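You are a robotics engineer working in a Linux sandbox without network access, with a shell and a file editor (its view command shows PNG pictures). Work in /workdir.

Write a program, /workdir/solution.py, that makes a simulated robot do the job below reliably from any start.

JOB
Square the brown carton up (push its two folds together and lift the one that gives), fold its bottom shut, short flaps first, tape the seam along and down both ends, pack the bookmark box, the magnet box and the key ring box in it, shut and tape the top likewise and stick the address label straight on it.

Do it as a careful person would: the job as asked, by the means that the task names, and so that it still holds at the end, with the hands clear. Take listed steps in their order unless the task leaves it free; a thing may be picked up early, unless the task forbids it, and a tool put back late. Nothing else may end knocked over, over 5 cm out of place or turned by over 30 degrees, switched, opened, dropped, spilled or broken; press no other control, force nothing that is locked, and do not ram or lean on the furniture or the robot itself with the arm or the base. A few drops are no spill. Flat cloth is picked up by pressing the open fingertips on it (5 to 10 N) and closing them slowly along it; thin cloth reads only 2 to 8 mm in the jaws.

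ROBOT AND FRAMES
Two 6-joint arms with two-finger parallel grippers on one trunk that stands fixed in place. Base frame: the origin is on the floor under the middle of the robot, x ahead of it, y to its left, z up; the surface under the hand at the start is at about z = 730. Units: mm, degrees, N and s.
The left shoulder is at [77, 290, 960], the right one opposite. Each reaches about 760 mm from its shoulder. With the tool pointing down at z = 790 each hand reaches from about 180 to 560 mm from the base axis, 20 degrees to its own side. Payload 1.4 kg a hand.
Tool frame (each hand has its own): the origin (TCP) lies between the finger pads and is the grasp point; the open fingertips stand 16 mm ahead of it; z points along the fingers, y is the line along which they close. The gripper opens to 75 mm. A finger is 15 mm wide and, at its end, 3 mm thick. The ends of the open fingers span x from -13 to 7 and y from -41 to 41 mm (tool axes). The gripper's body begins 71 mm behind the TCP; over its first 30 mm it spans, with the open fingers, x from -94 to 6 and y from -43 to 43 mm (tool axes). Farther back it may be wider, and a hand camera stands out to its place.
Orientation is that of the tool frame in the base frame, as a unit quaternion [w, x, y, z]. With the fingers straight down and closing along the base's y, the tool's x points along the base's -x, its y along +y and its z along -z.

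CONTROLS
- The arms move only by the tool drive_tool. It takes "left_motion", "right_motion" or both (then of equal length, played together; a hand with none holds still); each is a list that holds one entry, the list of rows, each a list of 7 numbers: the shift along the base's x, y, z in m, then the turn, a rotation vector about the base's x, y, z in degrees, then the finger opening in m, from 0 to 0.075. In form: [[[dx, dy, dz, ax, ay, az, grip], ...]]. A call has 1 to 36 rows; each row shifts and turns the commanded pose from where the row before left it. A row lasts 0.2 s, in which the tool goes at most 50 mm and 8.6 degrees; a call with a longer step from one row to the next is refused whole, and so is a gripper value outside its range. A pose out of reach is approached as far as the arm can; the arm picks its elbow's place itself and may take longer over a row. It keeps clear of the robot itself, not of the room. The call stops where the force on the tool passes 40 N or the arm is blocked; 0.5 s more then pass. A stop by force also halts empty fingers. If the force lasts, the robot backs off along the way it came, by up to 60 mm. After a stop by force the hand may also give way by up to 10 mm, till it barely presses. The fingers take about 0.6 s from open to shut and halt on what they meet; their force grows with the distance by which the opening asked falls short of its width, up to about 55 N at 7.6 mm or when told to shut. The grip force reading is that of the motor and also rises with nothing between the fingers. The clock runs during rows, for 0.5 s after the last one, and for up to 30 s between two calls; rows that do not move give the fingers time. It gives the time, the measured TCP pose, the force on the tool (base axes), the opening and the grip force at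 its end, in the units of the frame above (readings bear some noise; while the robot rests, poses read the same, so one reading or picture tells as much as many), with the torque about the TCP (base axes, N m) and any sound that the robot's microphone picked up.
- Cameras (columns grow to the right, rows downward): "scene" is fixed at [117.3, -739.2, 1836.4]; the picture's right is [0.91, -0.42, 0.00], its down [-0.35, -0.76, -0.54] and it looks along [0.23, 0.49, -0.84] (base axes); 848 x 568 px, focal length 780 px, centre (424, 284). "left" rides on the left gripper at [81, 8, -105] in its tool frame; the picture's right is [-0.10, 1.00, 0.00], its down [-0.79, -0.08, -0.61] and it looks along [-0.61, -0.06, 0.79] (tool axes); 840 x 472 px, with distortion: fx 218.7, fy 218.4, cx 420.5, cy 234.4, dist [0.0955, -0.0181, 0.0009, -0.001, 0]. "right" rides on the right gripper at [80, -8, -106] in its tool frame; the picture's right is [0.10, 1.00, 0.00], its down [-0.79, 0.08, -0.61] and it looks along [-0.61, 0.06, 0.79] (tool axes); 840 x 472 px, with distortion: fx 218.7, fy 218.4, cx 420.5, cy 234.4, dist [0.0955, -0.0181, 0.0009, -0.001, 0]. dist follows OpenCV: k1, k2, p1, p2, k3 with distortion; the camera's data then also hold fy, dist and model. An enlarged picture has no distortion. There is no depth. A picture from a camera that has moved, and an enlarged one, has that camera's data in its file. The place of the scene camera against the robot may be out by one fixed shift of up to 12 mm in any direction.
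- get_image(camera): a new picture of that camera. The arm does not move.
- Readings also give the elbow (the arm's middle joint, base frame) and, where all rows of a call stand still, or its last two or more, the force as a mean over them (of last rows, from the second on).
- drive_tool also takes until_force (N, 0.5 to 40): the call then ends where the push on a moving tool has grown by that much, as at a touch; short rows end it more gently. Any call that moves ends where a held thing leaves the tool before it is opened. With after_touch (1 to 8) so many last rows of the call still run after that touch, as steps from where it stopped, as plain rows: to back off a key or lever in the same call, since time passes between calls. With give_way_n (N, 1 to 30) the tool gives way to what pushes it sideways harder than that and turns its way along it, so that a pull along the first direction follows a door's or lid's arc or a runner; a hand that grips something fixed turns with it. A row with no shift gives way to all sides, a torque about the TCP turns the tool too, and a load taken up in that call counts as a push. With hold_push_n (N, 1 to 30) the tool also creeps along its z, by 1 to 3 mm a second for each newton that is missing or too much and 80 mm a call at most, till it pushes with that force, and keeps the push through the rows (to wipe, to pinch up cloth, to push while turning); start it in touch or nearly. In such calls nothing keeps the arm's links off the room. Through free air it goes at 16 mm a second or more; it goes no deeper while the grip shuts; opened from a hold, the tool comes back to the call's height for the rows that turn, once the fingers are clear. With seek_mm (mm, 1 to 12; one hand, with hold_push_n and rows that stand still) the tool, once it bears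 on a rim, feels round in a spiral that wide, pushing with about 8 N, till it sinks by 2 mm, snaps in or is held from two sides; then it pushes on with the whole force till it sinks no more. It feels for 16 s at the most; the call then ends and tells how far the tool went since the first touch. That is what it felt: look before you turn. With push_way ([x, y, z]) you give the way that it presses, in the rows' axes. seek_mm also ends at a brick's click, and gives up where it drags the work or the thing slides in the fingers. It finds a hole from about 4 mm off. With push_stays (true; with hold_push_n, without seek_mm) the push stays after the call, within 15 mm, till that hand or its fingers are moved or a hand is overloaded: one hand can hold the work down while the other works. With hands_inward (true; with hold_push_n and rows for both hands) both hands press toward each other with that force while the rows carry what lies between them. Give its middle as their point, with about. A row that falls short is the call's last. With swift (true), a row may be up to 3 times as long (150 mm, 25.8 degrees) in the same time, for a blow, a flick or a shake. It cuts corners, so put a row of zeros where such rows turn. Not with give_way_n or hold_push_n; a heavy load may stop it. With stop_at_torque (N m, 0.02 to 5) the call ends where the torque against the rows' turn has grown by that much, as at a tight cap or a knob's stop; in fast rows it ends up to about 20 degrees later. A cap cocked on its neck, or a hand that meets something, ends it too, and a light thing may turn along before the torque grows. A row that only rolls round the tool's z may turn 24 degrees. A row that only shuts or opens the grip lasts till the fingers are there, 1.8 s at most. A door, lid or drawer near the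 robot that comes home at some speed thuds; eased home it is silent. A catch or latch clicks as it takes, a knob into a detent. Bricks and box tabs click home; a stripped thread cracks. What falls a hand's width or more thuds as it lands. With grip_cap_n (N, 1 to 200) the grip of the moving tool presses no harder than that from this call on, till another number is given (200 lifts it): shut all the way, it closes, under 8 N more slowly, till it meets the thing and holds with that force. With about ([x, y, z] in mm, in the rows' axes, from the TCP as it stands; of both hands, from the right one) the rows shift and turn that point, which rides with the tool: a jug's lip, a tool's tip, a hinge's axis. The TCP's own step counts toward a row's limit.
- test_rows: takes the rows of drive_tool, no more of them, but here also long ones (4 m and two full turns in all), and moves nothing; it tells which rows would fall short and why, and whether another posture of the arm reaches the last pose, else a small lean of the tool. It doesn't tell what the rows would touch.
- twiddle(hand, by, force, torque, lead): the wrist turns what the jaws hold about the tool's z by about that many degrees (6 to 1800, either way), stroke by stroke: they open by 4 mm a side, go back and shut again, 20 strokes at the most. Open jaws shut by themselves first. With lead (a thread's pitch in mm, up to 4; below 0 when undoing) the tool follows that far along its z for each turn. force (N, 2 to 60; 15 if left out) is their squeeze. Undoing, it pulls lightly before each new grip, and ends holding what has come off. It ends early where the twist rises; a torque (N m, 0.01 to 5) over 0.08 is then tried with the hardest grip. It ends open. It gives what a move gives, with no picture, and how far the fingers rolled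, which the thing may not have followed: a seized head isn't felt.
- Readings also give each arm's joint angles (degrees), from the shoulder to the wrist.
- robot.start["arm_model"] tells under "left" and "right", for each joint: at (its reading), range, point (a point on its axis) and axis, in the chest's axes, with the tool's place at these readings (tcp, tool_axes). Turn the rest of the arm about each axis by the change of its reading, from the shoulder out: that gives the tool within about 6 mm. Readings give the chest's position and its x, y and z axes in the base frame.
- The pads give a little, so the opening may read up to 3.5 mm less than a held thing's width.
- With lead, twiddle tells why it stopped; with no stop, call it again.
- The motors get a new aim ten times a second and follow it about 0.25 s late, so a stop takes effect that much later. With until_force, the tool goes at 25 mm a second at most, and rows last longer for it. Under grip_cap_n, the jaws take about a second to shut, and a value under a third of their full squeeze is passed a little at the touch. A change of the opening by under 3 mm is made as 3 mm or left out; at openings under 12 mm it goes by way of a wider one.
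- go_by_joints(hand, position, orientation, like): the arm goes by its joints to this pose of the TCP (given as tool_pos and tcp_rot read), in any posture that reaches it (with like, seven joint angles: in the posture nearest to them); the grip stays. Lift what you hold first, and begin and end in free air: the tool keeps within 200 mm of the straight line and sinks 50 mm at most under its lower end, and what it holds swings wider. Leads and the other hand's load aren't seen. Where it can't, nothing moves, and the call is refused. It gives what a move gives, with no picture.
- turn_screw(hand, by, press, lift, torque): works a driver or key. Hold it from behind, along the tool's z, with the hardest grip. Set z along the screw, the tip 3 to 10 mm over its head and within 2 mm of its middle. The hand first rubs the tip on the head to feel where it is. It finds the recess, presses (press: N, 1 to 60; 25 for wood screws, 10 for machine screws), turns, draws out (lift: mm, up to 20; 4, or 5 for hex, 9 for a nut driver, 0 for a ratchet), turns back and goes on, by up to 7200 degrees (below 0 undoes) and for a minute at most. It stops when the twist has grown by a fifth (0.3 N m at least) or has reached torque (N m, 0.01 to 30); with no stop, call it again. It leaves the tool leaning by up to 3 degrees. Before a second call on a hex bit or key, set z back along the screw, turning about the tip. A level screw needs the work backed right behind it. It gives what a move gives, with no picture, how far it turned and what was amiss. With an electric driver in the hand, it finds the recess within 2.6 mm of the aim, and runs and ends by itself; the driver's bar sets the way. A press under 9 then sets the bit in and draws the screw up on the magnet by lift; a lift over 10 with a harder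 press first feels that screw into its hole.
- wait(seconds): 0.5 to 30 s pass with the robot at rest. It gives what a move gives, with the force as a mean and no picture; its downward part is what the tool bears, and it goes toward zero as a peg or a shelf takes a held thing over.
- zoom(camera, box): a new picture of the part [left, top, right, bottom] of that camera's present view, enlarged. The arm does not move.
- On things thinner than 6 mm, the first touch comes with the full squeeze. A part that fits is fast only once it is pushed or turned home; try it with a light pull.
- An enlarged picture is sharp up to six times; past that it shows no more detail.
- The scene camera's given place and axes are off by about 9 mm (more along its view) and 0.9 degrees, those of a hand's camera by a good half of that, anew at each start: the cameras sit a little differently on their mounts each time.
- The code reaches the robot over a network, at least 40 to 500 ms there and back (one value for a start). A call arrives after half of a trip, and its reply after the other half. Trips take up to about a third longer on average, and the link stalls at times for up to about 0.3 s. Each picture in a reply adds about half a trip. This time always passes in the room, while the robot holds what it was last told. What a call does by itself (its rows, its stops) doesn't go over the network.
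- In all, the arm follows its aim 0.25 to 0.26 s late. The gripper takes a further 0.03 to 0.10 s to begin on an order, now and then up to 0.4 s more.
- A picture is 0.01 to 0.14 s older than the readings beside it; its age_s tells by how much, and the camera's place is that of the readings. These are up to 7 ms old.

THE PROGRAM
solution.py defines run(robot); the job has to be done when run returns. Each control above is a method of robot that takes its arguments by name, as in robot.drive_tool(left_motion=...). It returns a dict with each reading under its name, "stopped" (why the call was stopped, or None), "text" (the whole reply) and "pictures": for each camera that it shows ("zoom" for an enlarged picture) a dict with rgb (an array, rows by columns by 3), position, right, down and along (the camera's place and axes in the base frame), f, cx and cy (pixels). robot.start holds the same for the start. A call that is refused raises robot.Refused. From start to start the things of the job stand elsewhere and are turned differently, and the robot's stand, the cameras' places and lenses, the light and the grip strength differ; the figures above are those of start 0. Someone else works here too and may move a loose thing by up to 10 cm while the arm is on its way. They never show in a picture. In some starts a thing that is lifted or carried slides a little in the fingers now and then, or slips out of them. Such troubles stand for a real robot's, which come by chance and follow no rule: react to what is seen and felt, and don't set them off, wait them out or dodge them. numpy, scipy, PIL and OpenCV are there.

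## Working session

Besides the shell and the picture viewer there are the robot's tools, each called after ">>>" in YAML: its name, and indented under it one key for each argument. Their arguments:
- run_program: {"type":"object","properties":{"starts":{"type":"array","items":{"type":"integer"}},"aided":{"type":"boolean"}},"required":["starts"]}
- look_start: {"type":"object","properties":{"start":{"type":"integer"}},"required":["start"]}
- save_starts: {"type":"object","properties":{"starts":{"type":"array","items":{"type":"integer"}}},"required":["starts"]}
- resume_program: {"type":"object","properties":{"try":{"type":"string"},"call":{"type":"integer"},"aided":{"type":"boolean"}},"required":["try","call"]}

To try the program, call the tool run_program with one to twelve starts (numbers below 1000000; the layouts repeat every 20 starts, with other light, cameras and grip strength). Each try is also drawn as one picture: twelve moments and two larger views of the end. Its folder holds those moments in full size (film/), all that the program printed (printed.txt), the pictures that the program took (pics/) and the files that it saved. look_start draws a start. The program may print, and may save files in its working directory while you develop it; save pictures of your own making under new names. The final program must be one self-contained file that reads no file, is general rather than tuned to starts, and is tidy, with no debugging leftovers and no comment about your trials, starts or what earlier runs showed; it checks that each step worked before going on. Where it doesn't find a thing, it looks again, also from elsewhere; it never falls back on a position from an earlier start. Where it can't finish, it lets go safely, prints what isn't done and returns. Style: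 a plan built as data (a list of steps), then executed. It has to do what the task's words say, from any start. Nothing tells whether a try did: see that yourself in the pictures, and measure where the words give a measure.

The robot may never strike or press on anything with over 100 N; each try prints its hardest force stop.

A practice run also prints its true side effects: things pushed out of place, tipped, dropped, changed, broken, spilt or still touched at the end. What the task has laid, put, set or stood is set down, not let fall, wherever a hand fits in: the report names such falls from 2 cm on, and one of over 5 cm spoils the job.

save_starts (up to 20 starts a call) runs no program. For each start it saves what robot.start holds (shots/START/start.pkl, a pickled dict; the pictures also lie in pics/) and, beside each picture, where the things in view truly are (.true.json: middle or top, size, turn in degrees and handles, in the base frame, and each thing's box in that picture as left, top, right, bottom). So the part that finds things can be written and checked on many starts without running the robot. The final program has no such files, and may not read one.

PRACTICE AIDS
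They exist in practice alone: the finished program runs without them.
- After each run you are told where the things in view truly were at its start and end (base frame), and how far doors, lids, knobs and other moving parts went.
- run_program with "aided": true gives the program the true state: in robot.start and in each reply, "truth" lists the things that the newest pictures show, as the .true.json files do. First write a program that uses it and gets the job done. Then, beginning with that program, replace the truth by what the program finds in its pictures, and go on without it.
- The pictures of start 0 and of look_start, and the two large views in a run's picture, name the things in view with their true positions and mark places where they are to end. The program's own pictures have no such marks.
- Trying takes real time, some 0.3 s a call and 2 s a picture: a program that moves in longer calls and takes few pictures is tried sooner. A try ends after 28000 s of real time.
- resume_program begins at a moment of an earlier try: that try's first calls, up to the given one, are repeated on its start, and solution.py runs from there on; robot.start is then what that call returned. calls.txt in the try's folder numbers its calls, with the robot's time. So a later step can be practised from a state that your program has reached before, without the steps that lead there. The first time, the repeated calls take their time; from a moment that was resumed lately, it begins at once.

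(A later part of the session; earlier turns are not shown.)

```bash
cd /workdir/dev; cat > /tmp/w1.py <<'E'
import sys; sys.path.insert(0,'/workdir/dev')
from why import *
job=state(3,18); 
for sp in ((410,-100,46),(440,-140,46),(440,-100,46),(440,-130,36)):
    carton=job.carton.placed(vec(*sp[:2],0),sp[2])
    held = job.things[GUN].seen_from(working_grasp(job.things[GUN]))
    stops = (BESIDE, SET_ON[1], FIRST_HALF[0], SECOND_HALF[-1], DOWN_THE_END[0], DOWN_THE_END[-1], *TEAR_OFF[-2:])
    moments = [{RIGHT: roller_aim(held, carton, stop), "cargo": {RIGHT: held}} for stop in stops]
    moments += [{LEFT: aim} for aim in (near_press(carton, 90, 5), anchor(carton, 37, 1), anchor(carton), anchor(carton, 70))]
    print(sp,why(job,moments,(CARTON,GUN),below=16),'|',why(job,long_moments(carton),below=16),'|',near(job,carton))
job=state(2,0)
print(job.carton.centre,job.carton.yaw,job.things[FEEDER].centre,job.things[FEEDER].yaw)
for hold in (Hold(0,15,1),Hold(12,15,1),Hold(-12,15,1),Hold(0,22,1),Hold(0,15,-1)):
    feeder,carton=job.things[FEEDER],job.carton
    taking = [label_pinch(feeder, hold, -35), label_pinch(feeder, hold, 20), *peeling(feeder, hold)]
    laying = [label_lay(carton, hold, along, up) for along, up in ((28, 85), (37, 8), (82, 8), (150, 50))]
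    print(hold,why(job,[{LEFT:a} for a in taking],[FEEDER]),'|',why(job,[{LEFT:a,'at':carton} for a in laying]),'|',why(job,[{LEFT: label_lay(job.carton, hold, 28, 85), RIGHT: dab(job.carton, -60, 70)},{LEFT: label_lay(job.carton, hold, 37, 8), RIGHT: dab(job.carton, -15)}]))
E
python3 /tmp/w1.py
```

```text
(410, -100, 46)  | 1l:J4=-88(-1) 1l:fore-robot(4) 2l:J4=-98(-30) 2l:wrist-robot(3) 3l:cam-robot(-26) 4l:J4=-95(-20) 5l:cam-robot(-19) | leaflet:18
(440, -140, 46)  | 2l:J4=-88(0) 2l:wrist-robot(6) 3l:cam-robot(4) 4l:J4=-84(11) 5l:cam-robot(11) | leaflet:-4
(440, -100, 46)  | 1l:J4=-86(7) 1l:fore-robot(16) 2l:J4=-96(-25) 2l:wrist-robot(6) 3l:cam-robot(4) 4l:J4=-90(-5) 5l:cam-robot(11) | leaflet:-4
(440, -130, 36) 9l:far-11 10l:far-11 11l:far-16 | 1l:J4=-84(11) 2l:J4=-97(-26) 2l:fore-robot(9) | leaflet:1
[ 455.  -160.   782.7] 51.0 [657.3  40.  805. ] 28.634977772043953
Hold(skew=0, dip=15, side=1) 0l:body-carton(-29) 1l:wrist-carton(-18) 2l:body-carton(-20) 3l:body-carton(-16) 4l:body-carton(-14) | 1l:body-at(10) 2l:finger-at(15) | 0r:J6=-128(-29) 1r:J6=-122(-13)
Hold(skew=12, dip=15, side=1) 0l:far-36 1l:far-30 2l:far-30 3l:far-32 4l:far-35 5l:far-37 | 1l:body-at(6) 2l:finger-at(13) | 0r:J6=-128(-29) 1r:J6=-122(-13)
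Hold(skew=-12, dip=15, side=1) 0l:body-carton(-29) 1l:wrist-carton(-18) 2l:body-carton(-16) 3l:body-carton(-14) 4l:body-carton(-14) | 1l:body-at(8) 2l:finger-at(17) | 0r:J6=-128(-29) 1r:J6=-122(-13)
Hold(skew=0, dip=22, side=1) 0l:J3=20(8) 0l:body-carton(-17) 1l:far-12 2l:far-11 3l:J3=22(15) 3l:body-carton(-16) 4l:J3=19(4) 4l:body-carton(-1) 5l:far-12 | 1l:finger-at(18) | 0r:J6=-128(-29) 1r:J6=-122(-13)
Hold(skew=0, dip=15, side=-1) 0l:J6=134(-47) 0l:body-carton(-24) 1l:J6=124(-17) 1l:wrist-carton(-9) 2l:J6=127(-26) 2l:cam-carton(-21) 3l:J6=135(-50) 3l:body-carton(-13) 4l:J6=146(-83) 4l:body-carton(-14) 5l:J6=154(-108) | 1l:body-at(10) 2l:finger-at(15) | 0r:J6=-128(-29) 1r:J6=-122(-13)
```

```bash
cd /workdir/dev; cat > /tmp/w1.py <<'E'
import sys; sys.path.insert(0,'/workdir/dev')
from why import *
def lp(carton, side, angle, tilt, grip=0.0, reach=58, u=86):
    sign = 1 if side == "far" else -1
    return Aim(carton.on_flap(side, angle, reach, u * sign), carton.rotation @ ry(-sign * angle) @ leaning(-90, tilt), grip)
for k in (7,18):
  job=state(3,k)
  for sp in ((410,-100,46),(410,-130,46)):
    carton=job.carton.placed(vec(*sp[:2],0),sp[2]); print(k,sp)
    for tilt in (76,66,56,46):
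        c=lambda **k: carton.folded(left=90,right=90,**k)
        far=[{LEFT:lp(carton,'far',0,tilt,50).back(55)},{LEFT:lp(carton,'far',0,tilt,3)},{LEFT:lp(carton,'far',66,tilt,26)},{LEFT:lp(carton,'far',66,tilt,26).back(55)}]
        near_=[{LEFT:lp(carton,'near',0,tilt,50).back(55)},{LEFT:lp(carton,'near',0,tilt,3)},{LEFT:lp(carton,'near',68,tilt,3),RIGHT:far_press(carton,90,2)},{LEFT:lp(carton,'near',38,tilt,34).back(55)}]
        body=lambda ms: [round(float((gaps((b:=balls(LEFT,job.rig[LEFT].model.links(job.rig[LEFT].solve(m[LEFT])[0]),m[LEFT].grip))[:,:3],stacked([block(carton.centre,carton.rotation,(83,113,53))]))[0]-b[:,3]).min())) if job.rig[LEFT].solve(m[LEFT])[0] is not None else None for m in ms]
        print('  ',tilt,'far',why(job,far,below=16),body(far),'| near',why(job,near_,below=16),body(near_))
E
python3 /tmp/w1.py
```

```text
7 (410, -100, 46)
   76 far  [62, 47, -3, 16] | near  [62, 47, 6, 38]
   66 far  [68, 45, -1, 16] | near  [68, 45, 7, 42]
   56 far  [74, 43, 1, 17] | near  [74, 43, 9, 47]
   46 far  [80, 42, 1, 17] | near  [80, 42, 10, 51]
7 (410, -130, 46)
   76 far  [62, 47, -3, 16] | near  [62, 47, 6, 38]
   66 far  [68, 45, -1, 16] | near  [68, 45, 7, 42]
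   56 far  [74, 43, 1, 17] | near  [74, 43, 9, 47]
   46 far  [80, 42, 1, 17] | near  [80, 42, 10, 51]
18 (410, -100, 46)
   76 far 2l:J4=-88(-1) 2l:fore-robot(4) 3l:J4=-96(-24) 3l:wrist-robot(1) [62, 47, -3, 16] | near 0l:cam-robot(-16) 2l:J4=-95(-20) 3l:cam-robot(-10) [62, 47, 6, 38]
   66 far 3l:wrist-robot(15) [68, 45, -1, 16] | near 0l:cam-robot(0) 2l:J4=-83(14) 3l:cam-robot(1) [68, 45, 7, 42]
   56 far  [74, 43, 1, 17] | near  [74, 43, 9, 47]
   46 far  [80, 42, 1, 17] | near  [80, 42, 10, 51]
18 (410, -130, 46)
   76 far 2l:fore-robot(5) 3l:J4=-89(-4) 3l:wrist-robot(1) [62, 47, -3, 16] | near 0l:cam-robot(-16) 2l:J4=-90(-6) 3l:cam-robot(-10) [62, 47, 6, 38]
   66 far 3l:wrist-robot(15) [68, 45, -1, 16] | near 0l:cam-robot(0) 3l:cam-robot(1) [68, 45, 7, 42]
   56 far  [74, 43, 1, 17] | near  [74, 43, 9, 47]
   46 far  [80, 42, 1, 17] | near  [80, 42, 10, 51]
```

```bash
cd /workdir/dev; python3 - <<'E'
from ed import sub
sub('i','@ leaning(-90, 76), grip)','@ leaning(-90, 58), grip)')
sub('a','from collections import namedtuple\n','from collections import namedtuple\nfrom contextlib import contextmanager\n')
sub('f','''    def space(self''','''    @contextmanager
    def supposing(self, name, thing):
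        """For planning: the room with one thing elsewhere."""
        actual, self.things[name] = self.things[name], thing
        try:
            yield
        finally:
            self.things[name] = actual

    def space(self''')
sub('h','''    return tip_at(at_height(carton.at(0, 115 * SIDE[hand], depth), TABLE_Z + 7), leaning(-inward * SIDE[hand], tilt))
''','''    point = (carton.at(depth, 80 * SIDE[hand], 52.7) if carton.upright
             else at_height(carton.at(0, 115 * SIDE[hand], depth), TABLE_Z + 7))
    return tip_at(point, leaning(-inward * SIDE[hand], tilt))
''')
sub('h','"""Slides the flat carton over the table under two fingertips."""','"""Slides the flat or the shut carton over the table under two fingertips."""')
sub('h','"""Places on a free way for the flat carton, or None."""','"""Places on a free way for the carton, or None."""')
sub('d','''    def flap(self, side):''','''    @property
    def upright(self):
        return self.rotation[2, 2] > 0.5

    def flap(self, side):''')
sub('d','(self.under > 45 or self.rotation[2, 2] < 0.5)','(self.under > 45 or not self.upright)')
sub('h','if job.carton.rotation[2, 2] < 0.5:','if not job.carton.upright:')
sub('k','if job.carton.rotation[2, 2] < 0.5:','if not job.carton.upright:')
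s=open('/workdir/fin/m_label.py').read()
a=s.index('def dab('); b=s.index('def peeling')
s=s[:a]+'''def dab(carton, tool, along, up=0, across=0):
    return tip_at(carton.at(LABEL_ACROSS + across, along, 52.7 + up), tool)


def dabbing_tool(job, hold, floor=-math.inf):
    def moments(tool):
        return [{RIGHT: dab(job.carton, tool, -60, 70)}, {RIGHT: dab(job.carton, tool, 42, 0, 20)},
                {RIGHT: dab(job.carton, tool, -15), LEFT: label_lay(job.carton, hold, 37, 8)}]
    return best_tool(job, (job.carton.yaw + 30, 25, -30), moments, floor)


'''+s[b:]
a=s.index('def label_ease('); b=s.index('def take_label')
s=s[:a]+'''def label_hold(job, floor=-math.inf):
    """The way of holding the label that suits both the feeder and the carton, and the margin."""
    feeder, carton = job.things[FEEDER], job.carton

    def score(hold, low):
        taking = [label_pinch(feeder, hold, -35), label_pinch(feeder, hold, 20), *peeling(feeder, hold)]
        least = job.rig.ease([{LEFT: aim} for aim in taking], [FEEDER], max(low, floor))
        if least > max(low, floor):
            laying = [label_lay(carton, hold, along, up) for along, up in ((28, 85), (37, 8), (82, 8), (150, 50))]
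            least = min(least, 4 + job.rig.ease([{LEFT: aim, "at": carton} for aim in laying], [CARTON]))
        return least

    return best((Hold(*values) for values in nearest_first(both_ways(12, 3), (15, 22), (1, -1))), score, 12)


def make_way(job):
    """Slides the shut carton to where the label can be fetched and stuck on, unless it stands there."""
    job.find(FEEDER, LEFT)
    job.find(CARTON, RIGHT)

    def score(place, floor):
        if job.space(place, CARTON) < min(15, job.space(job.carton, CARTON)) or not slide_way(job, place):
            return -5
        with job.supposing(CARTON, place):
            hold, least = label_hold(job, floor)
            return min(least, dabbing_tool(job, hold, floor)[1]) if least > floor else least

    for _ in range(3):
        if score(job.carton, 5) > 5:
            return
        moves = nearest_first(both_ways(25, 3), range(0, -200, -25), both_ways(12, 3))
        drag(job, choose((job.carton.placed(job.carton.centre + (x, y, 0), job.carton.yaw + yaw) for x, y, yaw in moves),
                         score, "fetch the label", enough=11.9))


'''+s[b:]
s=s.replace('''    job.find(FEEDER, LEFT)
    holds = (Hold(*values) for values in nearest_first(both_ways(12, 3), (15, 22, 30), (1, -1)))
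    hold = choose(holds, partial(label_ease, job), "take the label", enough=10, least=0)
''','''    hold = label_hold(job)[0]
''')
s=s.replace('''    job.find(CARTON, RIGHT)
    hold = take_label(job)
    job.approach(CARTON, {LEFT: label_lay(job.carton, hold, 28, 85), RIGHT: dab(job.carton, -60, 70)})
    carton = job.carton
''','''    make_way(job)
    hold = take_label(job)
    tool = dabbing_tool(job, hold)[0]
    job.approach(CARTON, {LEFT: label_lay(job.carton, hold, 28, 85), RIGHT: dab(job.carton, tool, -60, 70)})
    carton = job.carton
    finger = partial(dab, carton, tool)
''').replace('{RIGHT: dab(carton, ','{RIGHT: finger(').replace('RIGHT: dab(carton, ','RIGHT: finger(')
open('/workdir/fin/m_label.py','w').write(s)
E
(V=1 timeout 570 python3 dry3.py 7 22 1 2 3 4 5 6 8 & V=1 timeout 570 python3 dry3.py 7 22 9 11 12 13 15 17 18 19; wait ) 2>&1 | sed 's/stcu:[0-9]* //g; s/ftsf:[^ ]* //' | cut -c1-250
```

```text
1 FAIL 8 Trouble("the right hand can't reach [ 445. -639.  864.]") tape:2382 move:475 send:424 command:386 33c 9p 3s ttc:8@365,-60,36
9 ok 325c 67p 8s ttc:17@395,-100,41 ttco:8@370,-30,84 ttc:16@395,-100,41 ftl:14@395,-175,41 stc:44 stc:108 mttg:62
2 ok 325c 67p 6s ttc:22@410,-100,46 ttco:16@400,-50,78 ttc:22@410,-100,46 ftl:15@385,-175,46 stc:52 stc:113 mttg:33
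11 ok 332c 65p 6s ttc:20@410,-100,46 ttco:16@415,-30,84 ttc:25@425,-100,46 mttg:41
3 ok 332c 65p 6s ttc:19@410,-100,46 ttco:16@430,-50,72 ttc:18@425,-80,46 mttg:64
12 ok 332c 65p 6s ttc:23@425,-100,46 ttco:15@415,-30,84 ttc:24@425,-100,46 mttg:36
4 ok 325c 67p 6s ttc:22@410,-100,46 ttco:10@400,-50,78 ttc:17@410,-100,41 ftl:13@385,-150,41 stc:67 stc:97 mttg:55
13 ok 332c 65p 5s ttc:22@410,-100,46 ttco:16@400,-50,78 ttc:21@410,-100,46 mttg:39
5 FAIL 13 Trouble("the bookmark box can't be taken where it lies") pack:2585 hand_over:2579 117c 22p 4s ttc:17@380,-120,36 ttco:9@415,-70,84 stcu:20
15 ok 332c 65p 6s ttc:19@410,-100,46 ttco:18@415,-30,84 ttc:16@410,-100,46 mttg:40
6 ok 334c 65p 6s ttc:20@395,-100,41 ttco:16@400,-70,78 ttc:20@395,-100,41 mttg:14
8 ok 332c 65p 5s ttc:20@410,-100,46 ttco:16@400,-50,78 ttc:19@410,-100,46 mttg:18
17 ok 338c 69p 7s ttc:20@410,-100,46 ttco:16@400,-50,78 ttc:20@410,-100,46 ftl:14@385,-175,46 stc:65 stc:97 mttg:34
18 ok 338c 69p 10s ttc:18@410,-100,46 ttco:9@370,-10,84 ttc:20@410,-100,46 ftl:14@410,-250,70 stc:90 stc:98 mttg:63
19 ok 319c 63p 5s ttc:22@425,-100,46 ttco:13@415,-30,84 ttc:21@425,-100,46 mttg:36
```

```bash
cd /workdir/dev; python3 - <<'E'
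from ed import sub
sub('j','rig[RIGHT].aim.up(120)}, speed=15)','rig[RIGHT].aim.up(90)}, speed=15)')
E
./bld from=079_start3:7 tries=1 stop=9
```

```text
resume 079_start3 238
```

>>> resume_program:
  try: "079_start3"
  call: 238
  aided: true

```text
start 3: the program ran to its end; ended at 418 s after 14 calls; force stops 1, the hardest at 48 N; side effects: none; picture: runs/080_start3/film.png
truly, at the start (base frame, mm): brown carton middle [402.0, -186.0, 732.0], turned -97.0 degrees; bookmark box middle [434.0, 128.0, 742.0], turned 64.0 degrees; brown carton inside top [358.0, -180.0, 813.0], turned -97.0 degrees; magnet box middle [391.0, -8.0, 746.0], turned 178.0 degrees; key ring box middle [268.0, 52.0, 744.0], turned 111.0 degrees; address label middle [547.0, 83.0, 805.0], turned -87.0 degrees; brown carton front bottom flap middle [312.0, -175.0, 732.0], turned to 0.0 degrees (shut 90.0, open 0.0); brown carton left bottom flap middle [319.0, -145.0, 738.0], turned to 0.0 degrees (shut 90.0, open 0.0); brown carton left wall middle [406.0, -156.0, 738.0], turned to 2.0 degrees (shut 90.0, open 0.0); brown carton back bottom flap middle [292.0, -333.0, 741.0], turned to 0.0 degrees (shut 90.0, open 0.0); brown carton back wall middle [383.0, -345.0, 741.0], turned to 178.0 degrees (shut 90.0, open 0.0); brown carton right bottom flap middle [292.0, -364.0, 735.0], turned to -0.0 degrees (shut 90.0, open 0.0); brown carton right wall middle [379.0, -375.0, 735.0], turned to 2.0 degrees (shut 90.0, open 0.0); brown carton left top flap middle [493.0, -167.0, 738.0], turned to 0.0 degrees (shut 90.0, open 0.0); brown carton front top flap middle [493.0, -197.0, 732.0], turned to 0.0 degrees (shut 90.0, open 0.0); brown carton back top flap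 middle [474.0, -356.0, 741.0], turned to 0.0 degrees (shut 90.0, open 0.0)
truly, at the end (base frame, mm): brown carton middle [266.0, -94.0, 859.0], turned -17.0 degrees; address label middle [547.0, 83.0, 805.0], turned -87.0 degrees; brown carton left bottom flap middle [232.0, -24.0, 947.0], turned to 9.1 degrees (shut 90.0, open 0.0); brown carton back bottom flap middle [407.0, -5.0, 952.0], turned to -8.8 degrees (shut 90.0, open 0.0); brown carton front bottom flap middle [261.0, -110.0, 948.0], turned to -21.8 degrees (shut 90.0, open 0.0); brown carton right bottom flap middle [441.0, -87.0, 948.0], turned to 1.0 degrees (shut 90.0, open 0.0); brown carton left wall middle [230.0, -17.0, 860.0], turned to 47.5 degrees (shut 90.0, open 0.0); brown carton back wall middle [405.0, -10.0, 861.0], turned to 132.5 degrees (shut 90.0, open 0.0); brown carton right wall middle [442.0, -86.0, 860.0], turned to 47.5 degrees (shut 90.0, open 0.0); teal tape gun middle [339.0, -614.0, 759.0], turned 36.0 degrees; brown carton left top flap middle [230.0, -17.0, 773.0], turned to 0.7 degrees (shut 90.0, open 0.0); brown carton back top flap middle [404.0, -13.0, 770.0], turned to 7.3 degrees (shut 90.0, open 0.0); brown carton front top flap middle [263.0, -103.0, 769.0], turned to -15.3 degrees (shut 90.0, open 0.0); brown carton right top flap middle [446.0, -91.0, 773.0], turned to -10.5 degrees (shut 90.0, open 0.0); label feeder middle [573.0, 84.0, 767.0], turned -87.0 degrees
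truly, parts that move: brown carton front bottom flap turns from 90 (shut) to 0 (open) degrees: 0 at the start, -45.3 to 0.1 on the way, -21.8 at the end; brown carton left bottom flap turns from 90 (shut) to 0 (open) degrees: 0 at the start, -0.4 to 19.7 on the way, 9.1 at the end; brown carton left wall turns from 90 (shut) to 0 (open) degrees: 2 at the start, 2 to 124.7 on the way, 47.5 at the end; brown carton back bottom flap turns from 90 (shut) to 0 (open) degrees: 0 at the start, -24.2 to 4.3 on the way, -8.8 at the end; brown carton back wall turns from 90 (shut) to 0 (open) degrees: 178 at the start, 55.3 to 178 on the way, 132.5 at the end; brown carton right bottom flap turns from 90 (shut) to 0 (open) degrees: -0 at the start, -2 to 13.6 on the way, 1 at the end; brown carton right wall turns from 90 (shut) to 0 (open) degrees: 2 at the start, 2 to 124.7 on the way, 47.5 at the end; brown carton left top flap turns from 90 (shut) to 0 (open) degrees: 0 at the start, 0 to 4.4 on the way, 0.7 at the end
Trying to fold the bottom's long flaps: the carton can't be found.
Not done: fold the bottom's long flaps; tape the bottom; lay the tape gun down; set the carton sideways; tip it over; stand it on its bottom; pack the bookmark box; pack the magnet box; pack the key ring box; bring the carton before the robot; fold the top's short flaps; fold the top's long flaps; tape the top; lay the tape gun down again; stick the label on; put the tape gun back.
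```

```bash
cd /workdir/dev; ./bld tries=1; cat > S <<'E'
#!/bin/bash
# S RUN : one-line summaries of all tries of a run number (and later ones)
for d in $(ls -d /workdir/runs/* | awk -F/ -v n=$1 '{split($4,a,"_"); if (a[1]+0>=n+0) print}'); do
echo "$(basename $d): last step $(grep -E '^== [0-9]+ (done|FAILED)' $d/log.txt | tail -1 | cut -d' ' -f2,3) cpu $(grep -E '^== .* cpu' $d/log.txt | awk '{s+=$NF} END {print s}') rej $(grep -c REJECTED $d/log.txt)"; grep -E "^PRINT (Trying|About|Back)|Error" $d/log.txt | cut -c7-170 | sed 's/^/    /'; done
E
cat > T <<'E'
#!/bin/bash
# T RUN STEP [from] [to] : the log of one step
d=$(ls -d /workdir/runs/$1* | tail -1); awk -v s=$2 '$0 ~ "^== "s" "{p=1} p{print} $0 ~ "^== "s" (done|FAILED)"{exit}' $d/log.txt | grep -vE "${X:-(approach|park|view_from):[0-9]+/t [^>]*$|/s [^>]*$}" | sed -E 's/ t:[-0-9,]+$//; s/stopped in row//; s/ \((left|right) hand\)//; s/:[0-9]{3,4}\//\//' | sed -n "${3:-1},${4:-999}p" | cut -c1-${W:-150}
E
chmod +x S T
```

```text
(no output)
```

>>> run_program:
  starts: [2,7,3]
  aided: true

```text
start 2: the program ran to its end; ended at 420 s after 213 calls; force stops 0; side effects: none; picture: runs/081_start2/film.png
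truly, at the start (base frame, mm): brown carton middle [471.0, -127.0, 732.0], turned -101.0 degrees; bookmark box middle [405.0, 201.0, 742.0], turned -27.0 degrees; brown carton inside top [427.0, -119.0, 813.0], turned -101.0 degrees; magnet box middle [498.0, 89.0, 746.0], turned 7.0 degrees; key ring box middle [310.0, 8.0, 744.0], turned -177.0 degrees; address label middle [671.0, 44.0, 805.0], turned -61.0 degrees; chipboard gift tag middle [340.0, 590.0, 761.0], turned -7.0 degrees; kitchen scale tare button middle [365.0, 674.0, 779.0], slid to -0.0 (shut 0.0, open 2.0); chipboard gift tag middle [170.0, 590.0, 761.0], turned 6.0 degrees; brown carton front bottom flap middle [381.0, -110.0, 732.0], turned to 0.0 degrees (shut 90.0, open 0.0); brown carton left bottom flap middle [391.0, -81.0, 738.0], turned to 0.0 degrees (shut 90.0, open 0.0); brown carton back bottom flap middle [351.0, -267.0, 741.0], turned to 0.0 degrees (shut 90.0, open 0.0); brown carton left wall middle [476.0, -98.0, 738.0], turned to 2.0 degrees (shut 90.0, open 0.0); brown carton right bottom flap middle [350.0, -298.0, 735.0], turned to -0.0 degrees (shut 90.0, open 0.0); kitchen scale middle [310.0, 760.0, 769.0], turned 0.0 degrees; brown carton back wall middle [441.0, -284.0, 741.0], turned to 178.0 degrees (shut 90.0, open 0.0)
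truly, at the end (base frame, mm): brown carton middle [301.0, -108.0, 861.0], turned -55.0 degrees; bookmark box middle [405.0, 201.0, 742.0], turned -27.0 degrees; brown carton inside top [368.0, -61.0, 906.0], turned -55.0 degrees; magnet box middle [534.0, 241.0, 746.0], turned 1.0 degrees; key ring box middle [282.0, 192.0, 744.0], turned -90.0 degrees; address label middle [671.0, 44.0, 805.0], turned -61.0 degrees; brown carton back bottom flap middle [457.0, -61.0, 953.0], turned to 1.3 degrees (shut 90.0, open 0.0); brown carton left bottom flap middle [316.0, 7.0, 949.0], turned to 0.1 degrees (shut 90.0, open 0.0); brown carton front bottom flap middle [301.0, -108.0, 953.0], turned to 0.1 degrees (shut 90.0, open 0.0); brown carton right bottom flap middle [444.0, -176.0, 949.0], turned to 0.2 degrees (shut 90.0, open 0.0); brown carton back wall middle [458.0, -61.0, 861.0], turned to 109.0 degrees (shut 90.0, open 0.0); brown carton left wall middle [316.0, 7.0, 861.0], turned to 71.0 degrees (shut 90.0, open 0.0); brown carton right wall middle [444.0, -176.0, 861.0], turned to 71.0 degrees (shut 90.0, open 0.0); brown carton left top flap middle [316.0, 7.0, 774.0], turned to 0.8 degrees (shut 90.0, open 0.0); brown carton back top flap middle [459.0, -61.0, 770.0], turned to -1.1 degrees (shut 90.0, open 0.0); brown carton front top flap middle [302.0, -107.0, 770.0], turned to 1.4 degrees (shut 90.0, open 0.0)
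truly, parts that move: kitchen scale tare button slides from 0 (shut) to 2 (open) mm: -0 at the start, -0 to -0 on the way, -0 at the end; brown carton front bottom flap turns from 90 (shut) to 0 (open) degrees: 0 at the start, -0.1 to 0.1 on the way, 0.1 at the end; brown carton left bottom flap turns from 90 (shut) to 0 (open) degrees: 0 at the start, 0 to 0.1 on the way, 0.1 at the end; brown carton back bottom flap turns from 90 (shut) to 0 (open) degrees: 0 at the start, -10.3 to 1.3 on the way, 1.3 at the end; brown carton left wall turns from 90 (shut) to 0 (open) degrees: 2 at the start, 2 to 130.4 on the way, 71 at the end; brown carton right bottom flap turns from 90 (shut) to 0 (open) degrees: -0 at the start, -0 to 0.2 on the way, 0.2 at the end; brown carton back wall turns from 90 (shut) to 0 (open) degrees: 178 at the start, 49.6 to 178 on the way, 109 at the end; brown carton right wall turns from 90 (shut) to 0 (open) degrees: 2 at the start, 2 to 130.4 on the way, 71 at the end
About to square the carton up: the carton has moved.
Trying to set it square: left hand out of reach, approached as far as the arm can: row 9 (row 9: the arm would meet the other arm.
Backing off: left hand out of reach, approached as far as the arm can: row 2 (row 2: the arm would meet the other arm.
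Not done: set it square; fold the bottom's short flaps; fold the bottom's long flaps; tape the bottom; lay the tape gun down; set the carton sideways; tip it over; stand it on its bottom; pack the bookmark box; pack the magnet box; pack the key ring box; bring the carton before the robot; fold the top's short flaps; fold the top's long flaps; tape the top; lay the tape gun down again; stick the label on; put the tape gun back.

start 7: the program ran to its end; ended at 303 s after 146 calls; force stops 0; side effects: none; picture: runs/081_start7/film.png
truly, at the start (base frame, mm): brown carton middle [443.0, -89.0, 732.0], turned -87.0 degrees; bookmark box middle [459.0, 279.0, 742.0], turned 51.0 degrees; brown carton inside top [399.0, -92.0, 813.0], turned -87.0 degrees; magnet box middle [523.0, 127.0, 746.0], turned 24.0 degrees; key ring box middle [373.0, 126.0, 744.0], turned -145.0 degrees; address label middle [695.0, 114.0, 805.0], turned -94.0 degrees; brown carton left bottom flap middle [354.0, -64.0, 738.0], turned to 0.0 degrees (shut 90.0, open 0.0); brown carton front bottom flap middle [352.0, -94.0, 732.0], turned to 0.0 degrees (shut 90.0, open 0.0); brown carton left wall middle [441.0, -59.0, 738.0], turned to 2.0 degrees (shut 90.0, open 0.0); brown carton back bottom flap middle [361.0, -254.0, 741.0], turned to 0.0 degrees (shut 90.0, open 0.0); brown carton right bottom flap middle [367.0, -284.0, 735.0], turned to -0.0 degrees (shut 90.0, open 0.0); brown carton back wall middle [452.0, -249.0, 741.0], turned to 178.0 degrees (shut 90.0, open 0.0); brown carton left top flap middle [529.0, -54.0, 738.0], turned to 0.0 degrees (shut 90.0, open 0.0); brown carton front top flap middle [534.0, -84.0, 732.0], turned to 0.0 degrees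 (shut 90.0, open 0.0); brown carton right wall middle [454.0, -279.0, 735.0], turned to 2.0 degrees (shut 90.0, open 0.0); chipboard gift tag middle [170.0, 690.0, 761.0], turned 6.0 degrees
truly, at the end (base frame, mm): brown carton middle [307.0, -108.0, 861.0], turned -55.0 degrees; bookmark box middle [459.0, 279.0, 742.0], turned 51.0 degrees; brown carton inside top [374.0, -61.0, 906.0], turned -55.0 degrees; magnet box middle [523.0, 127.0, 746.0], turned 24.0 degrees; address label middle [695.0, 114.0, 805.0], turned -94.0 degrees; brown carton left bottom flap middle [323.0, 4.0, 949.0], turned to -0.0 degrees (shut 90.0, open 0.0); brown carton front bottom flap middle [307.0, -108.0, 953.0], turned to 0.0 degrees (shut 90.0, open 0.0); brown carton back bottom flap middle [465.0, -70.0, 953.0], turned to 1.2 degrees (shut 90.0, open 0.0); brown carton left wall middle [323.0, 4.0, 861.0], turned to 68.3 degrees (shut 90.0, open 0.0); brown carton right bottom flap middle [449.0, -181.0, 949.0], turned to -0.0 degrees (shut 90.0, open 0.0); brown carton back wall middle [465.0, -70.0, 861.0], turned to 111.7 degrees (shut 90.0, open 0.0); brown carton right wall middle [449.0, -181.0, 861.0], turned to 68.3 degrees (shut 90.0, open 0.0); brown carton front top flap middle [307.0, -107.0, 770.0], turned to 1.4 degrees (shut 90.0, open 0.0); brown carton back top flap middle [465.0, -70.0, 770.0], turned to 0.0 degrees (shut 90.0, open 0.0); brown carton right top flap middle [449.0, -181.0, 774.0], turned to 0.0 degrees (shut 90.0, open 0.0)
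truly, parts that move: brown carton left bottom flap turns from 90 (shut) to 0 (open) degrees: 0 at the start, 0 to 0 on the way, -0 at the end; brown carton front bottom flap turns from 90 (shut) to 0 (open) degrees: 0 at the start, -0.1 to 0 on the way, 0 at the end; brown carton left wall turns from 90 (shut) to 0 (open) degrees: 2 at the start, 2 to 123.2 on the way, 68.3 at the end; brown carton back bottom flap turns from 90 (shut) to 0 (open) degrees: 0 at the start, -10.8 to 1.2 on the way, 1.2 at the end; brown carton right bottom flap turns from 90 (shut) to 0 (open) degrees: -0 at the start, -0 to -0 on the way, -0 at the end; brown carton back wall turns from 90 (shut) to 0 (open) degrees: 178 at the start, 56.8 to 178 on the way, 111.7 at the end; brown carton left top flap turns from 90 (shut) to 0 (open) degrees: 0 at the start, 0 to 0 on the way, 0 at the end; brown carton front top flap turns from 90 (shut) to 0 (open) degrees: 0 at the start, 0 to 1.4 on the way, 1.4 at the end
Trying to set it square: left hand out of reach, approached as far as the arm can: row 13 (row 13: the arm would meet the other arm.
Backing off: right hand out of reach, approached as far as the arm can: row 6 (row 6: the arm would meet the other arm.
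Not done: set it square; fold the bottom's short flaps; fold the bottom's long flaps; tape the bottom; lay the tape gun down; set the carton sideways; tip it over; stand it on its bottom; pack the bookmark box; pack the magnet box; pack the key ring box; bring the carton before the robot; fold the top's short flaps; fold the top's long flaps; tape the top; lay the tape gun down again; stick the label on; put the tape gun back.

start 3: the program ran to its end; ended at 190 s after 87 calls; force stops 0; side effects: order magnets was dropped, not set down; magnet box was let fall 5 cm into its place; picture: runs/081_start3/film.png
truly, at the start (base frame, mm): brown carton middle [402.0, -186.0, 732.0], turned -97.0 degrees; bookmark box middle [434.0, 128.0, 742.0], turned 64.0 degrees; brown carton inside top [358.0, -180.0, 813.0], turned -97.0 degrees; magnet box middle [391.0, -8.0, 746.0], turned 178.0 degrees; key ring box middle [268.0, 52.0, 744.0], turned 111.0 degrees; address label middle [547.0, 83.0, 805.0], turned -87.0 degrees; brown carton front bottom flap middle [312.0, -175.0, 732.0], turned to 0.0 degrees (shut 90.0, open 0.0); brown carton left bottom flap middle [319.0, -145.0, 738.0], turned to 0.0 degrees (shut 90.0, open 0.0); brown carton left wall middle [406.0, -156.0, 738.0], turned to 2.0 degrees (shut 90.0, open 0.0); brown carton back bottom flap middle [292.0, -333.0, 741.0], turned to 0.0 degrees (shut 90.0, open 0.0); brown carton back wall middle [383.0, -345.0, 741.0], turned to 178.0 degrees (shut 90.0, open 0.0); brown carton right bottom flap middle [292.0, -364.0, 735.0], turned to -0.0 degrees (shut 90.0, open 0.0); brown carton right wall middle [379.0, -375.0, 735.0], turned to 2.0 degrees (shut 90.0, open 0.0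); brown carton left top flap middle [493.0, -167.0, 738.0], turned to 0.0 degrees (shut 90.0, open 0.0); brown carton front top flap middle [493.0, -197.0, 732.0], turned to 0.0 degrees (shut 90.0, open 0.0); brown carton back top flap middle [474.0, -356.0, 741.0], turned to 0.0 degrees (shut 90.0, open 0.0)
truly, at the end (base frame, mm): brown carton middle [402.0, -186.0, 732.0], turned -97.0 degrees; brown carton inside top [358.0, -180.0, 813.0], turned -97.0 degrees; magnet box middle [382.0, 21.0, 746.0], turned 176.0 degrees; key ring box middle [268.0, 52.0, 744.0], turned 111.0 degrees; address label middle [547.0, 83.0, 805.0], turned -87.0 degrees; label feeder middle [573.0, 84.0, 767.0], turned -87.0 degrees; brown carton left bottom flap middle [319.0, -145.0, 738.0], turned to 0.0 degrees (shut 90.0, open 0.0); brown carton left wall middle [406.0, -156.0, 738.0], turned to 2.0 degrees (shut 90.0, open 0.0); brown carton front bottom flap middle [312.0, -175.0, 732.0], turned to 0.0 degrees (shut 90.0, open 0.0); brown carton left top flap middle [493.0, -167.0, 738.0], turned to 0.0 degrees (shut 90.0, open 0.0); brown carton front top flap middle [493.0, -197.0, 732.0], turned to 0.0 degrees (shut 90.0, open 0.0); teal tape gun middle [351.0, -542.0, 759.0], turned 25.0 degrees; brown carton back bottom flap middle [292.0, -333.0, 741.0], turned to 0.0 degrees (shut 90.0, open 0.0); brown carton back wall middle [383.0, -345.0, 741.0], turned to 178.0 degrees (shut 90.0, open 0.0); brown carton back top flap middle [474.0, -356.0, 741.0], turned to 0.0 degrees (shut 90.0, open 0.0)
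truly, parts that move: brown carton front bottom flap turns from 90 (shut) to 0 (open) degrees: 0 at the start, 0 to 0 on the way, 0 at the end; brown carton left bottom flap turns from 90 (shut) to 0 (open) degrees: 0 at the start, 0 to 0 on the way, 0 at the end; brown carton left wall turns from 90 (shut) to 0 (open) degrees: 2 at the start, 2 to 2 on the way, 2 at the end; brown carton back bottom flap turns from 90 (shut) to 0 (open) degrees: 0 at the start, 0 to 0 on the way, 0 at the end; brown carton back wall turns from 90 (shut) to 0 (open) degrees: 178 at the start, 178 to 178 on the way, 178 at the end; brown carton right bottom flap turns from 90 (shut) to 0 (open) degrees: -0 at the start, -0 to -0 on the way, -0 at the end; brown carton right wall turns from 90 (shut) to 0 (open) degrees: 2 at the start, 2 to 2 on the way, 2 at the end; brown carton left top flap turns from 90 (shut) to 0 (open) degrees: 0 at the start, 0 to 0 on the way, 0 at the end
Trying to set the boxes aside: stopped in row 4 (left hand): the held thing left the tool.
Not done: set the boxes aside; lay the tape gun ready; square the carton up; stand it bottom up; set it square; fold the bottom's short flaps; fold the bottom's long flaps; tape the bottom; lay the tape gun down; set the carton sideways; tip it over; stand it on its bottom; pack the bookmark box; pack the magnet box; pack the key ring box; bring the carton before the robot; fold the top's short flaps; fold the top's long flaps; tape the top; lay the tape gun down again; stick the label on; put the tape gun back.
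```

```bash
cd /workdir/dev; X=zzz ./T 081_start3 1 | tail -14; ./T 081_start2 5; ./T 081_start7 5 | tail -5; ./T 081_start2 3 | grep -E "see|PRINT|>>"
```

```text
#76 move_box/m L[248,236,795] F[0,0,0] g75 
  see bookmark p27 m0.97/456 [236,238,742] y-180 err[-2,-1,0] 0.1 
#78 approach/t L[389,-10,795] F[-1,1,1] g75 
  see magnet p28 m1.00/492 [392,-9,746] y-2 err[1,-1,0] 0.0 
#80 pick_box/m L[391,-10,775] F[0,0,0] g75 
#81 pick_box/s L[392,-9,772] F[-2,1,1] g75 
#82 pick_box/m L[392,-9,733] F[-1,2,0] g75 
#83 pick_box/s L[391,-8,731] F[2,-1,-1] g75 
#84 pick_box/s L[394,-8,735] F[2,-3,-1] g75 
#85 pick_box/g L[394,-9,736] F[-1,0,0] g54 
#86 pick_box/m L[393,-9,788] F[-1,1,-2] g54 
#87 move_box/t L[362,66,807] F[0,1,0] g25  >>  4: the held thing left the tool
PRINT Trying to set the boxes aside:  4: the held thing left the tool.
== 1 FAILED call 87 cpu 3
== 5 set it square
#211 approach/t L[390,-44,1060] F[1,-2,1] g75 c[380,-84,861] w71 b:0,0,0,1 t:1,0,1,-1 >> left hand out of reach, approached as far as the arm can: row
PRINT Trying to set it square: left hand out of reach, approached as far as the arm can: row 9 (row 9: the arm would meet the other arm.
#212 back_off/m L[389,-43,1061] F[0,-1,0] g75  >> left hand out of reach, approached as far as the arm can: row 2 (row 2: the arm would meet the other
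PRINT Backing off: left hand out of reach, approached as far as the arm can: row 2 (row 2: the arm would meet the other arm.
#213 back_off/m R[273,-124,1128] F[0,-2,-1] g75 
== 5 FAILED call 213 cpu 0
PRINT Trying to set it square: left hand out of reach, approached as far as the arm can: row 13 (row 13: the arm would meet the other arm.
#145 back_off/m L[306,18,1080] F[3,4,-7] g75 d[0,-14,5] 
#146 back_off/m R[279,-120,1122] F[0,0,-1] g75  >> right hand out of reach, approached as far as the arm can: row 6 (row 6: the arm would meet the oth
PRINT Backing off: right hand out of reach, approached as far as the arm can: row 6 (row 6: the arm would meet the other arm.
== 5 FAILED call 146 cpu 0
  see carton p34 m0.83/2800 [454,-209,738] y-11 err[-2,-3,2]~2 sh3 fl[0,0,0,0] 
#127 prise/f R[361,-396,731] F[0,-1,3] g0  >>  6: the force on the tool changed by as much as was asked
#129 prise/f L[326,-116,731] F[0,0,1] g0  >>  6: the force on the tool changed by as much as was asked
  see carton p36 m0.45/2416 [463,-198,750] y-12 err[4,1,18]~9 sh12 fl[0,0,0,0] REJECTED
  see carton p37 m0.84/1600 [462,-199,740] y-15 err[2,0,5]~3 sh5 fl[0,0,0,0] 
PRINT About to square the carton up: the carton has moved.
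  see carton p39 m0.80/2848 [459,-202,738] y-14 err[-2,-3,2]~2 sh3 fl[0,0,0,0] 
#152 prise/f R[355,-385,731] F[1,-1,2] g0  >>  5: the force on the tool changed by as much as was asked
#154 prise/f L[335,-104,732] F[0,-1,2] g0  >>  6: the force on the tool changed by as much as was asked
  see carton p41 m0.77/2384 [459,-200,748] y-15 err[-4,-1,2]~2 sh10 fl[0,0,0,0] 
#169 push_folds/f L[499,-6,732] F[-1,1,1] g0  >>  6: the force on the tool changed by as much as was asked
#177 push_folds/m R[454,-224,891] F[1,-1,-1] g26 c[486,-118,815] w88 b:0,0,0,0 t:0,0,0,0 >>  4: the held thing left the tool
#182 push_folds/m R[462,-187,885] F[0,0,3] g26 c[490,-95,812] w100 b:0,0,0,0 t:0,0,0,0 >>  4: the held thing left the tool
  see carton p42 m0.56/1888 [472,-181,813] y-21 err[14,46,5]~17 sh92 fl[0,0,0,0] REJECTED
  see carton p42 m0.65/1792 [463,-218,804] y-20 err[0,-4,-7]~8 sh62 fl[0,0,0,0] 
```

```bash
cd /workdir/dev; cat > /tmp/w1.py <<'E'
import sys; sys.path.insert(0,'/workdir/dev')
from why import *
for r,row in (('081_start2',9),('081_start7',13)):
    job=obj(r,'state05'); rig=job.rig; rig.robot=Mock(job)
    send=Rig.send
    def s(self,tracks,**k):
        for h,tr in tracks.items():
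            O=OTHER[h]; ob=balls(O,chain(O,self[O].read_joints()),75)
            out=[]
            for i,a in enumerate(tr):
                b=balls(h,chain(h,inverse(h,*self[h].command(a))[0]),75); D=cdist(b[:,:3],ob[:,:3])-b[:,3:]-ob[:,3]; u,v=np.unravel_index(D.argmin(),D.shape)
                out.append(f'{i+1}:{D.min():.0f}{part(u,len(b))[:2]}{part(v,len(ob))[:2]}{a.point.round().astype(int).tolist() if abs(i+1-row)<2 else ""}')
            print(h,*out[max(0,row-4):row+2])
        raise Trouble
    Rig.send=s
    try: set_square(job)
    except Trouble: pass
    Rig.send=send
E
python3 /tmp/w1.py; grep -h -o "row [0-9]*: the arm would[^\n]*" ../runs/081_start[27]/*.txt | head -3; ls ../runs/081_start2/film | tail -3
```

```text
left 6:29wrfi 7:15bofi 8:1bofi[390, -43, 1060] 9:-8bofi[368, -35, 1053] 10:-10bofi[349, -26, 1047] 11:-13fifi
left 10:10wrbo 11:9fifi 12:9fifi[351, 7, 1066] 13:-13wrbo[325, -1, 1038] 14:-18wrfi[300, -4, 1012] 15:-18wrfi
row 9: the arm would meet the other arm
row 9: the arm would meet the other arm.
row 2: the arm would meet the other arm
09_293s.png
10_363s.png
11_420s.png
```

```bash
cd /workdir/dev; X=zzzz ./T 081_start2 3 | grep -E "prise|push_folds" | cut -c1-125 | sed -n '5,10p;17,22p;35,47p'; ./T 081_start7 3 | grep -E "prise|see" | cut -c1-125
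```

```text
#128 prise/m R[361,-396,731] F[0,-2,5] g0 
#129 prise/f L[326,-116,731] F[0,0,1] g0  >>  6: the force on the tool changed by as much as was asked
#130 prise/m L[345,-120,740] F[-1,1,1] g0 c[458,-206,736] w2 b:0,0,0,0
#131 prise/m L[338,-120,726] F[-3,1,22] g0 d[-17,10,-23] 
#132 prise/m R[362,-382,731] F[0,-4,3] g0 c[459,-206,736] w2 b:0,0,0,0
#133 prise/m R[365,-344,820] F[0,-1,0] g0 c[460,-199,736] w2 b:0,0,0,0
#153 prise/m R[355,-385,730] F[2,-3,10] g0 d[0,1,-3] 
#154 prise/f L[335,-104,732] F[0,-1,2] g0  >>  6: the force on the tool changed by as much as was asked
#155 prise/m L[353,-111,734] F[-1,4,1] g0 c[462,-200,736] w2 b:0,0,0,0
#156 prise/m L[350,-106,724] F[-8,1,29] g0 d[-17,10,-26] 
#157 prise/m R[356,-382,730] F[0,-11,13] g0 d[2,15,-3] 
#158 prise/m R[363,-343,819] F[1,-4,-2] g0 c[466,-186,780] w35 b:0,0,0,0
#176 push_folds/m R[446,-258,882] F[-1,-4,1] g27 c[480,-138,811] w73 b:0,0,0,0
#177 push_folds/m R[454,-224,891] F[1,-1,-1] g26 c[486,-118,815] w88 b:0,0,0,0 t:0,0,0,0 >>  4: the held thing left the tool
#178 push_folds/m R[453,-223,889] F[0,0,2] g26 c[485,-118,815] w88 b:0,0,0,0
#179 push_folds/m R[453,-222,884] F[-2,-2,14] g27 d[0,-16,-21] c[485,-117,815] w89 b:0,0,0,0
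#180 push_folds/m L[501,1,740] F[0,-1,0] g0 c[485,-117,814] w88 b:0,0,0,0
#181 push_folds/m L[483,110,906] F[2,0,0] g0 
#182 push_folds/m R[462,-187,885] F[0,0,3] g26 c[490,-95,812] w100 b:0,0,0,0 t:0,0,0,0 >>  4: the held thing left the tool
#183 push_folds/m R[462,-190,881] F[-1,1,12] g27 d[-2,-17,-19] 
#184 push_folds/m R[468,-165,874] F[0,1,11] g27 d[-2,-14,-17] c[494,-82,808] w110 b:0,0,0,0
#185 push_folds/m R[472,-153,850] F[0,0,4] g26 c[498,-91,794] w130 b:0,0,0,0
#186 push_folds/m R[464,-190,861] F[1,1,2] g26 c[492,-120,799] w125 b:0,0,0,0
#187 push_folds/m R[453,-234,868] F[2,1,3] g26 c[483,-157,803] w120 b:0,0,0,0
#188 push_folds/m R[446,-253,875] F[-1,4,8] g27 d[0,-11,-11] c[480,-166,808] w112 b:0,0,0,0
  see carton p30 m0.83/2912 [446,-172,738] y3 err[-1,-3,2]~2 sh3 fl[0,0,0,0] 
#86 prise/m L[298,-115,747] F[-1,1,1] g0 R[402,-377,746] F[-2,0,-1] g0 
#88 prise/f R[404,-377,732] F[1,0,3] g0  >>  6: the force on the tool changed by as much as was asked
#89 prise/m R[406,-377,732] F[-1,1,0] g0 
#90 prise/f L[299,-115,731] F[0,0,4] g0  >>  6: the force on the tool changed by as much as was asked
#91 prise/m L[319,-114,738] F[-1,1,-1] g0 c[450,-169,736] w2 b:0,0,0,0
#92 prise/m L[313,-112,728] F[-3,-1,23] g0 d[-15,1,-24] 
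#93 prise/m R[404,-364,732] F[1,-4,2] g0 
#94 prise/m R[403,-337,819] F[0,-3,-2] g0 c[450,-155,780] w35 b:0,0,0,0
#95 prise/m R[404,-391,791] F[1,0,0] g0 c[451,-168,747] w10 b:0,0,0,0
#96 prise/m L[298,-114,788] F[0,0,-1] g0 c[451,-168,747] w9 b:0,0,0,0
  see carton p32 m0.82/2096 [452,-172,748] y1 err[0,-4,1]~3 sh10 fl[0,0,0,0] 
  see carton p33 m0.91/1104 [448,-153,807] y4 err[0,-4,1]~2 sh66 fl[0,0,0,0] 
```

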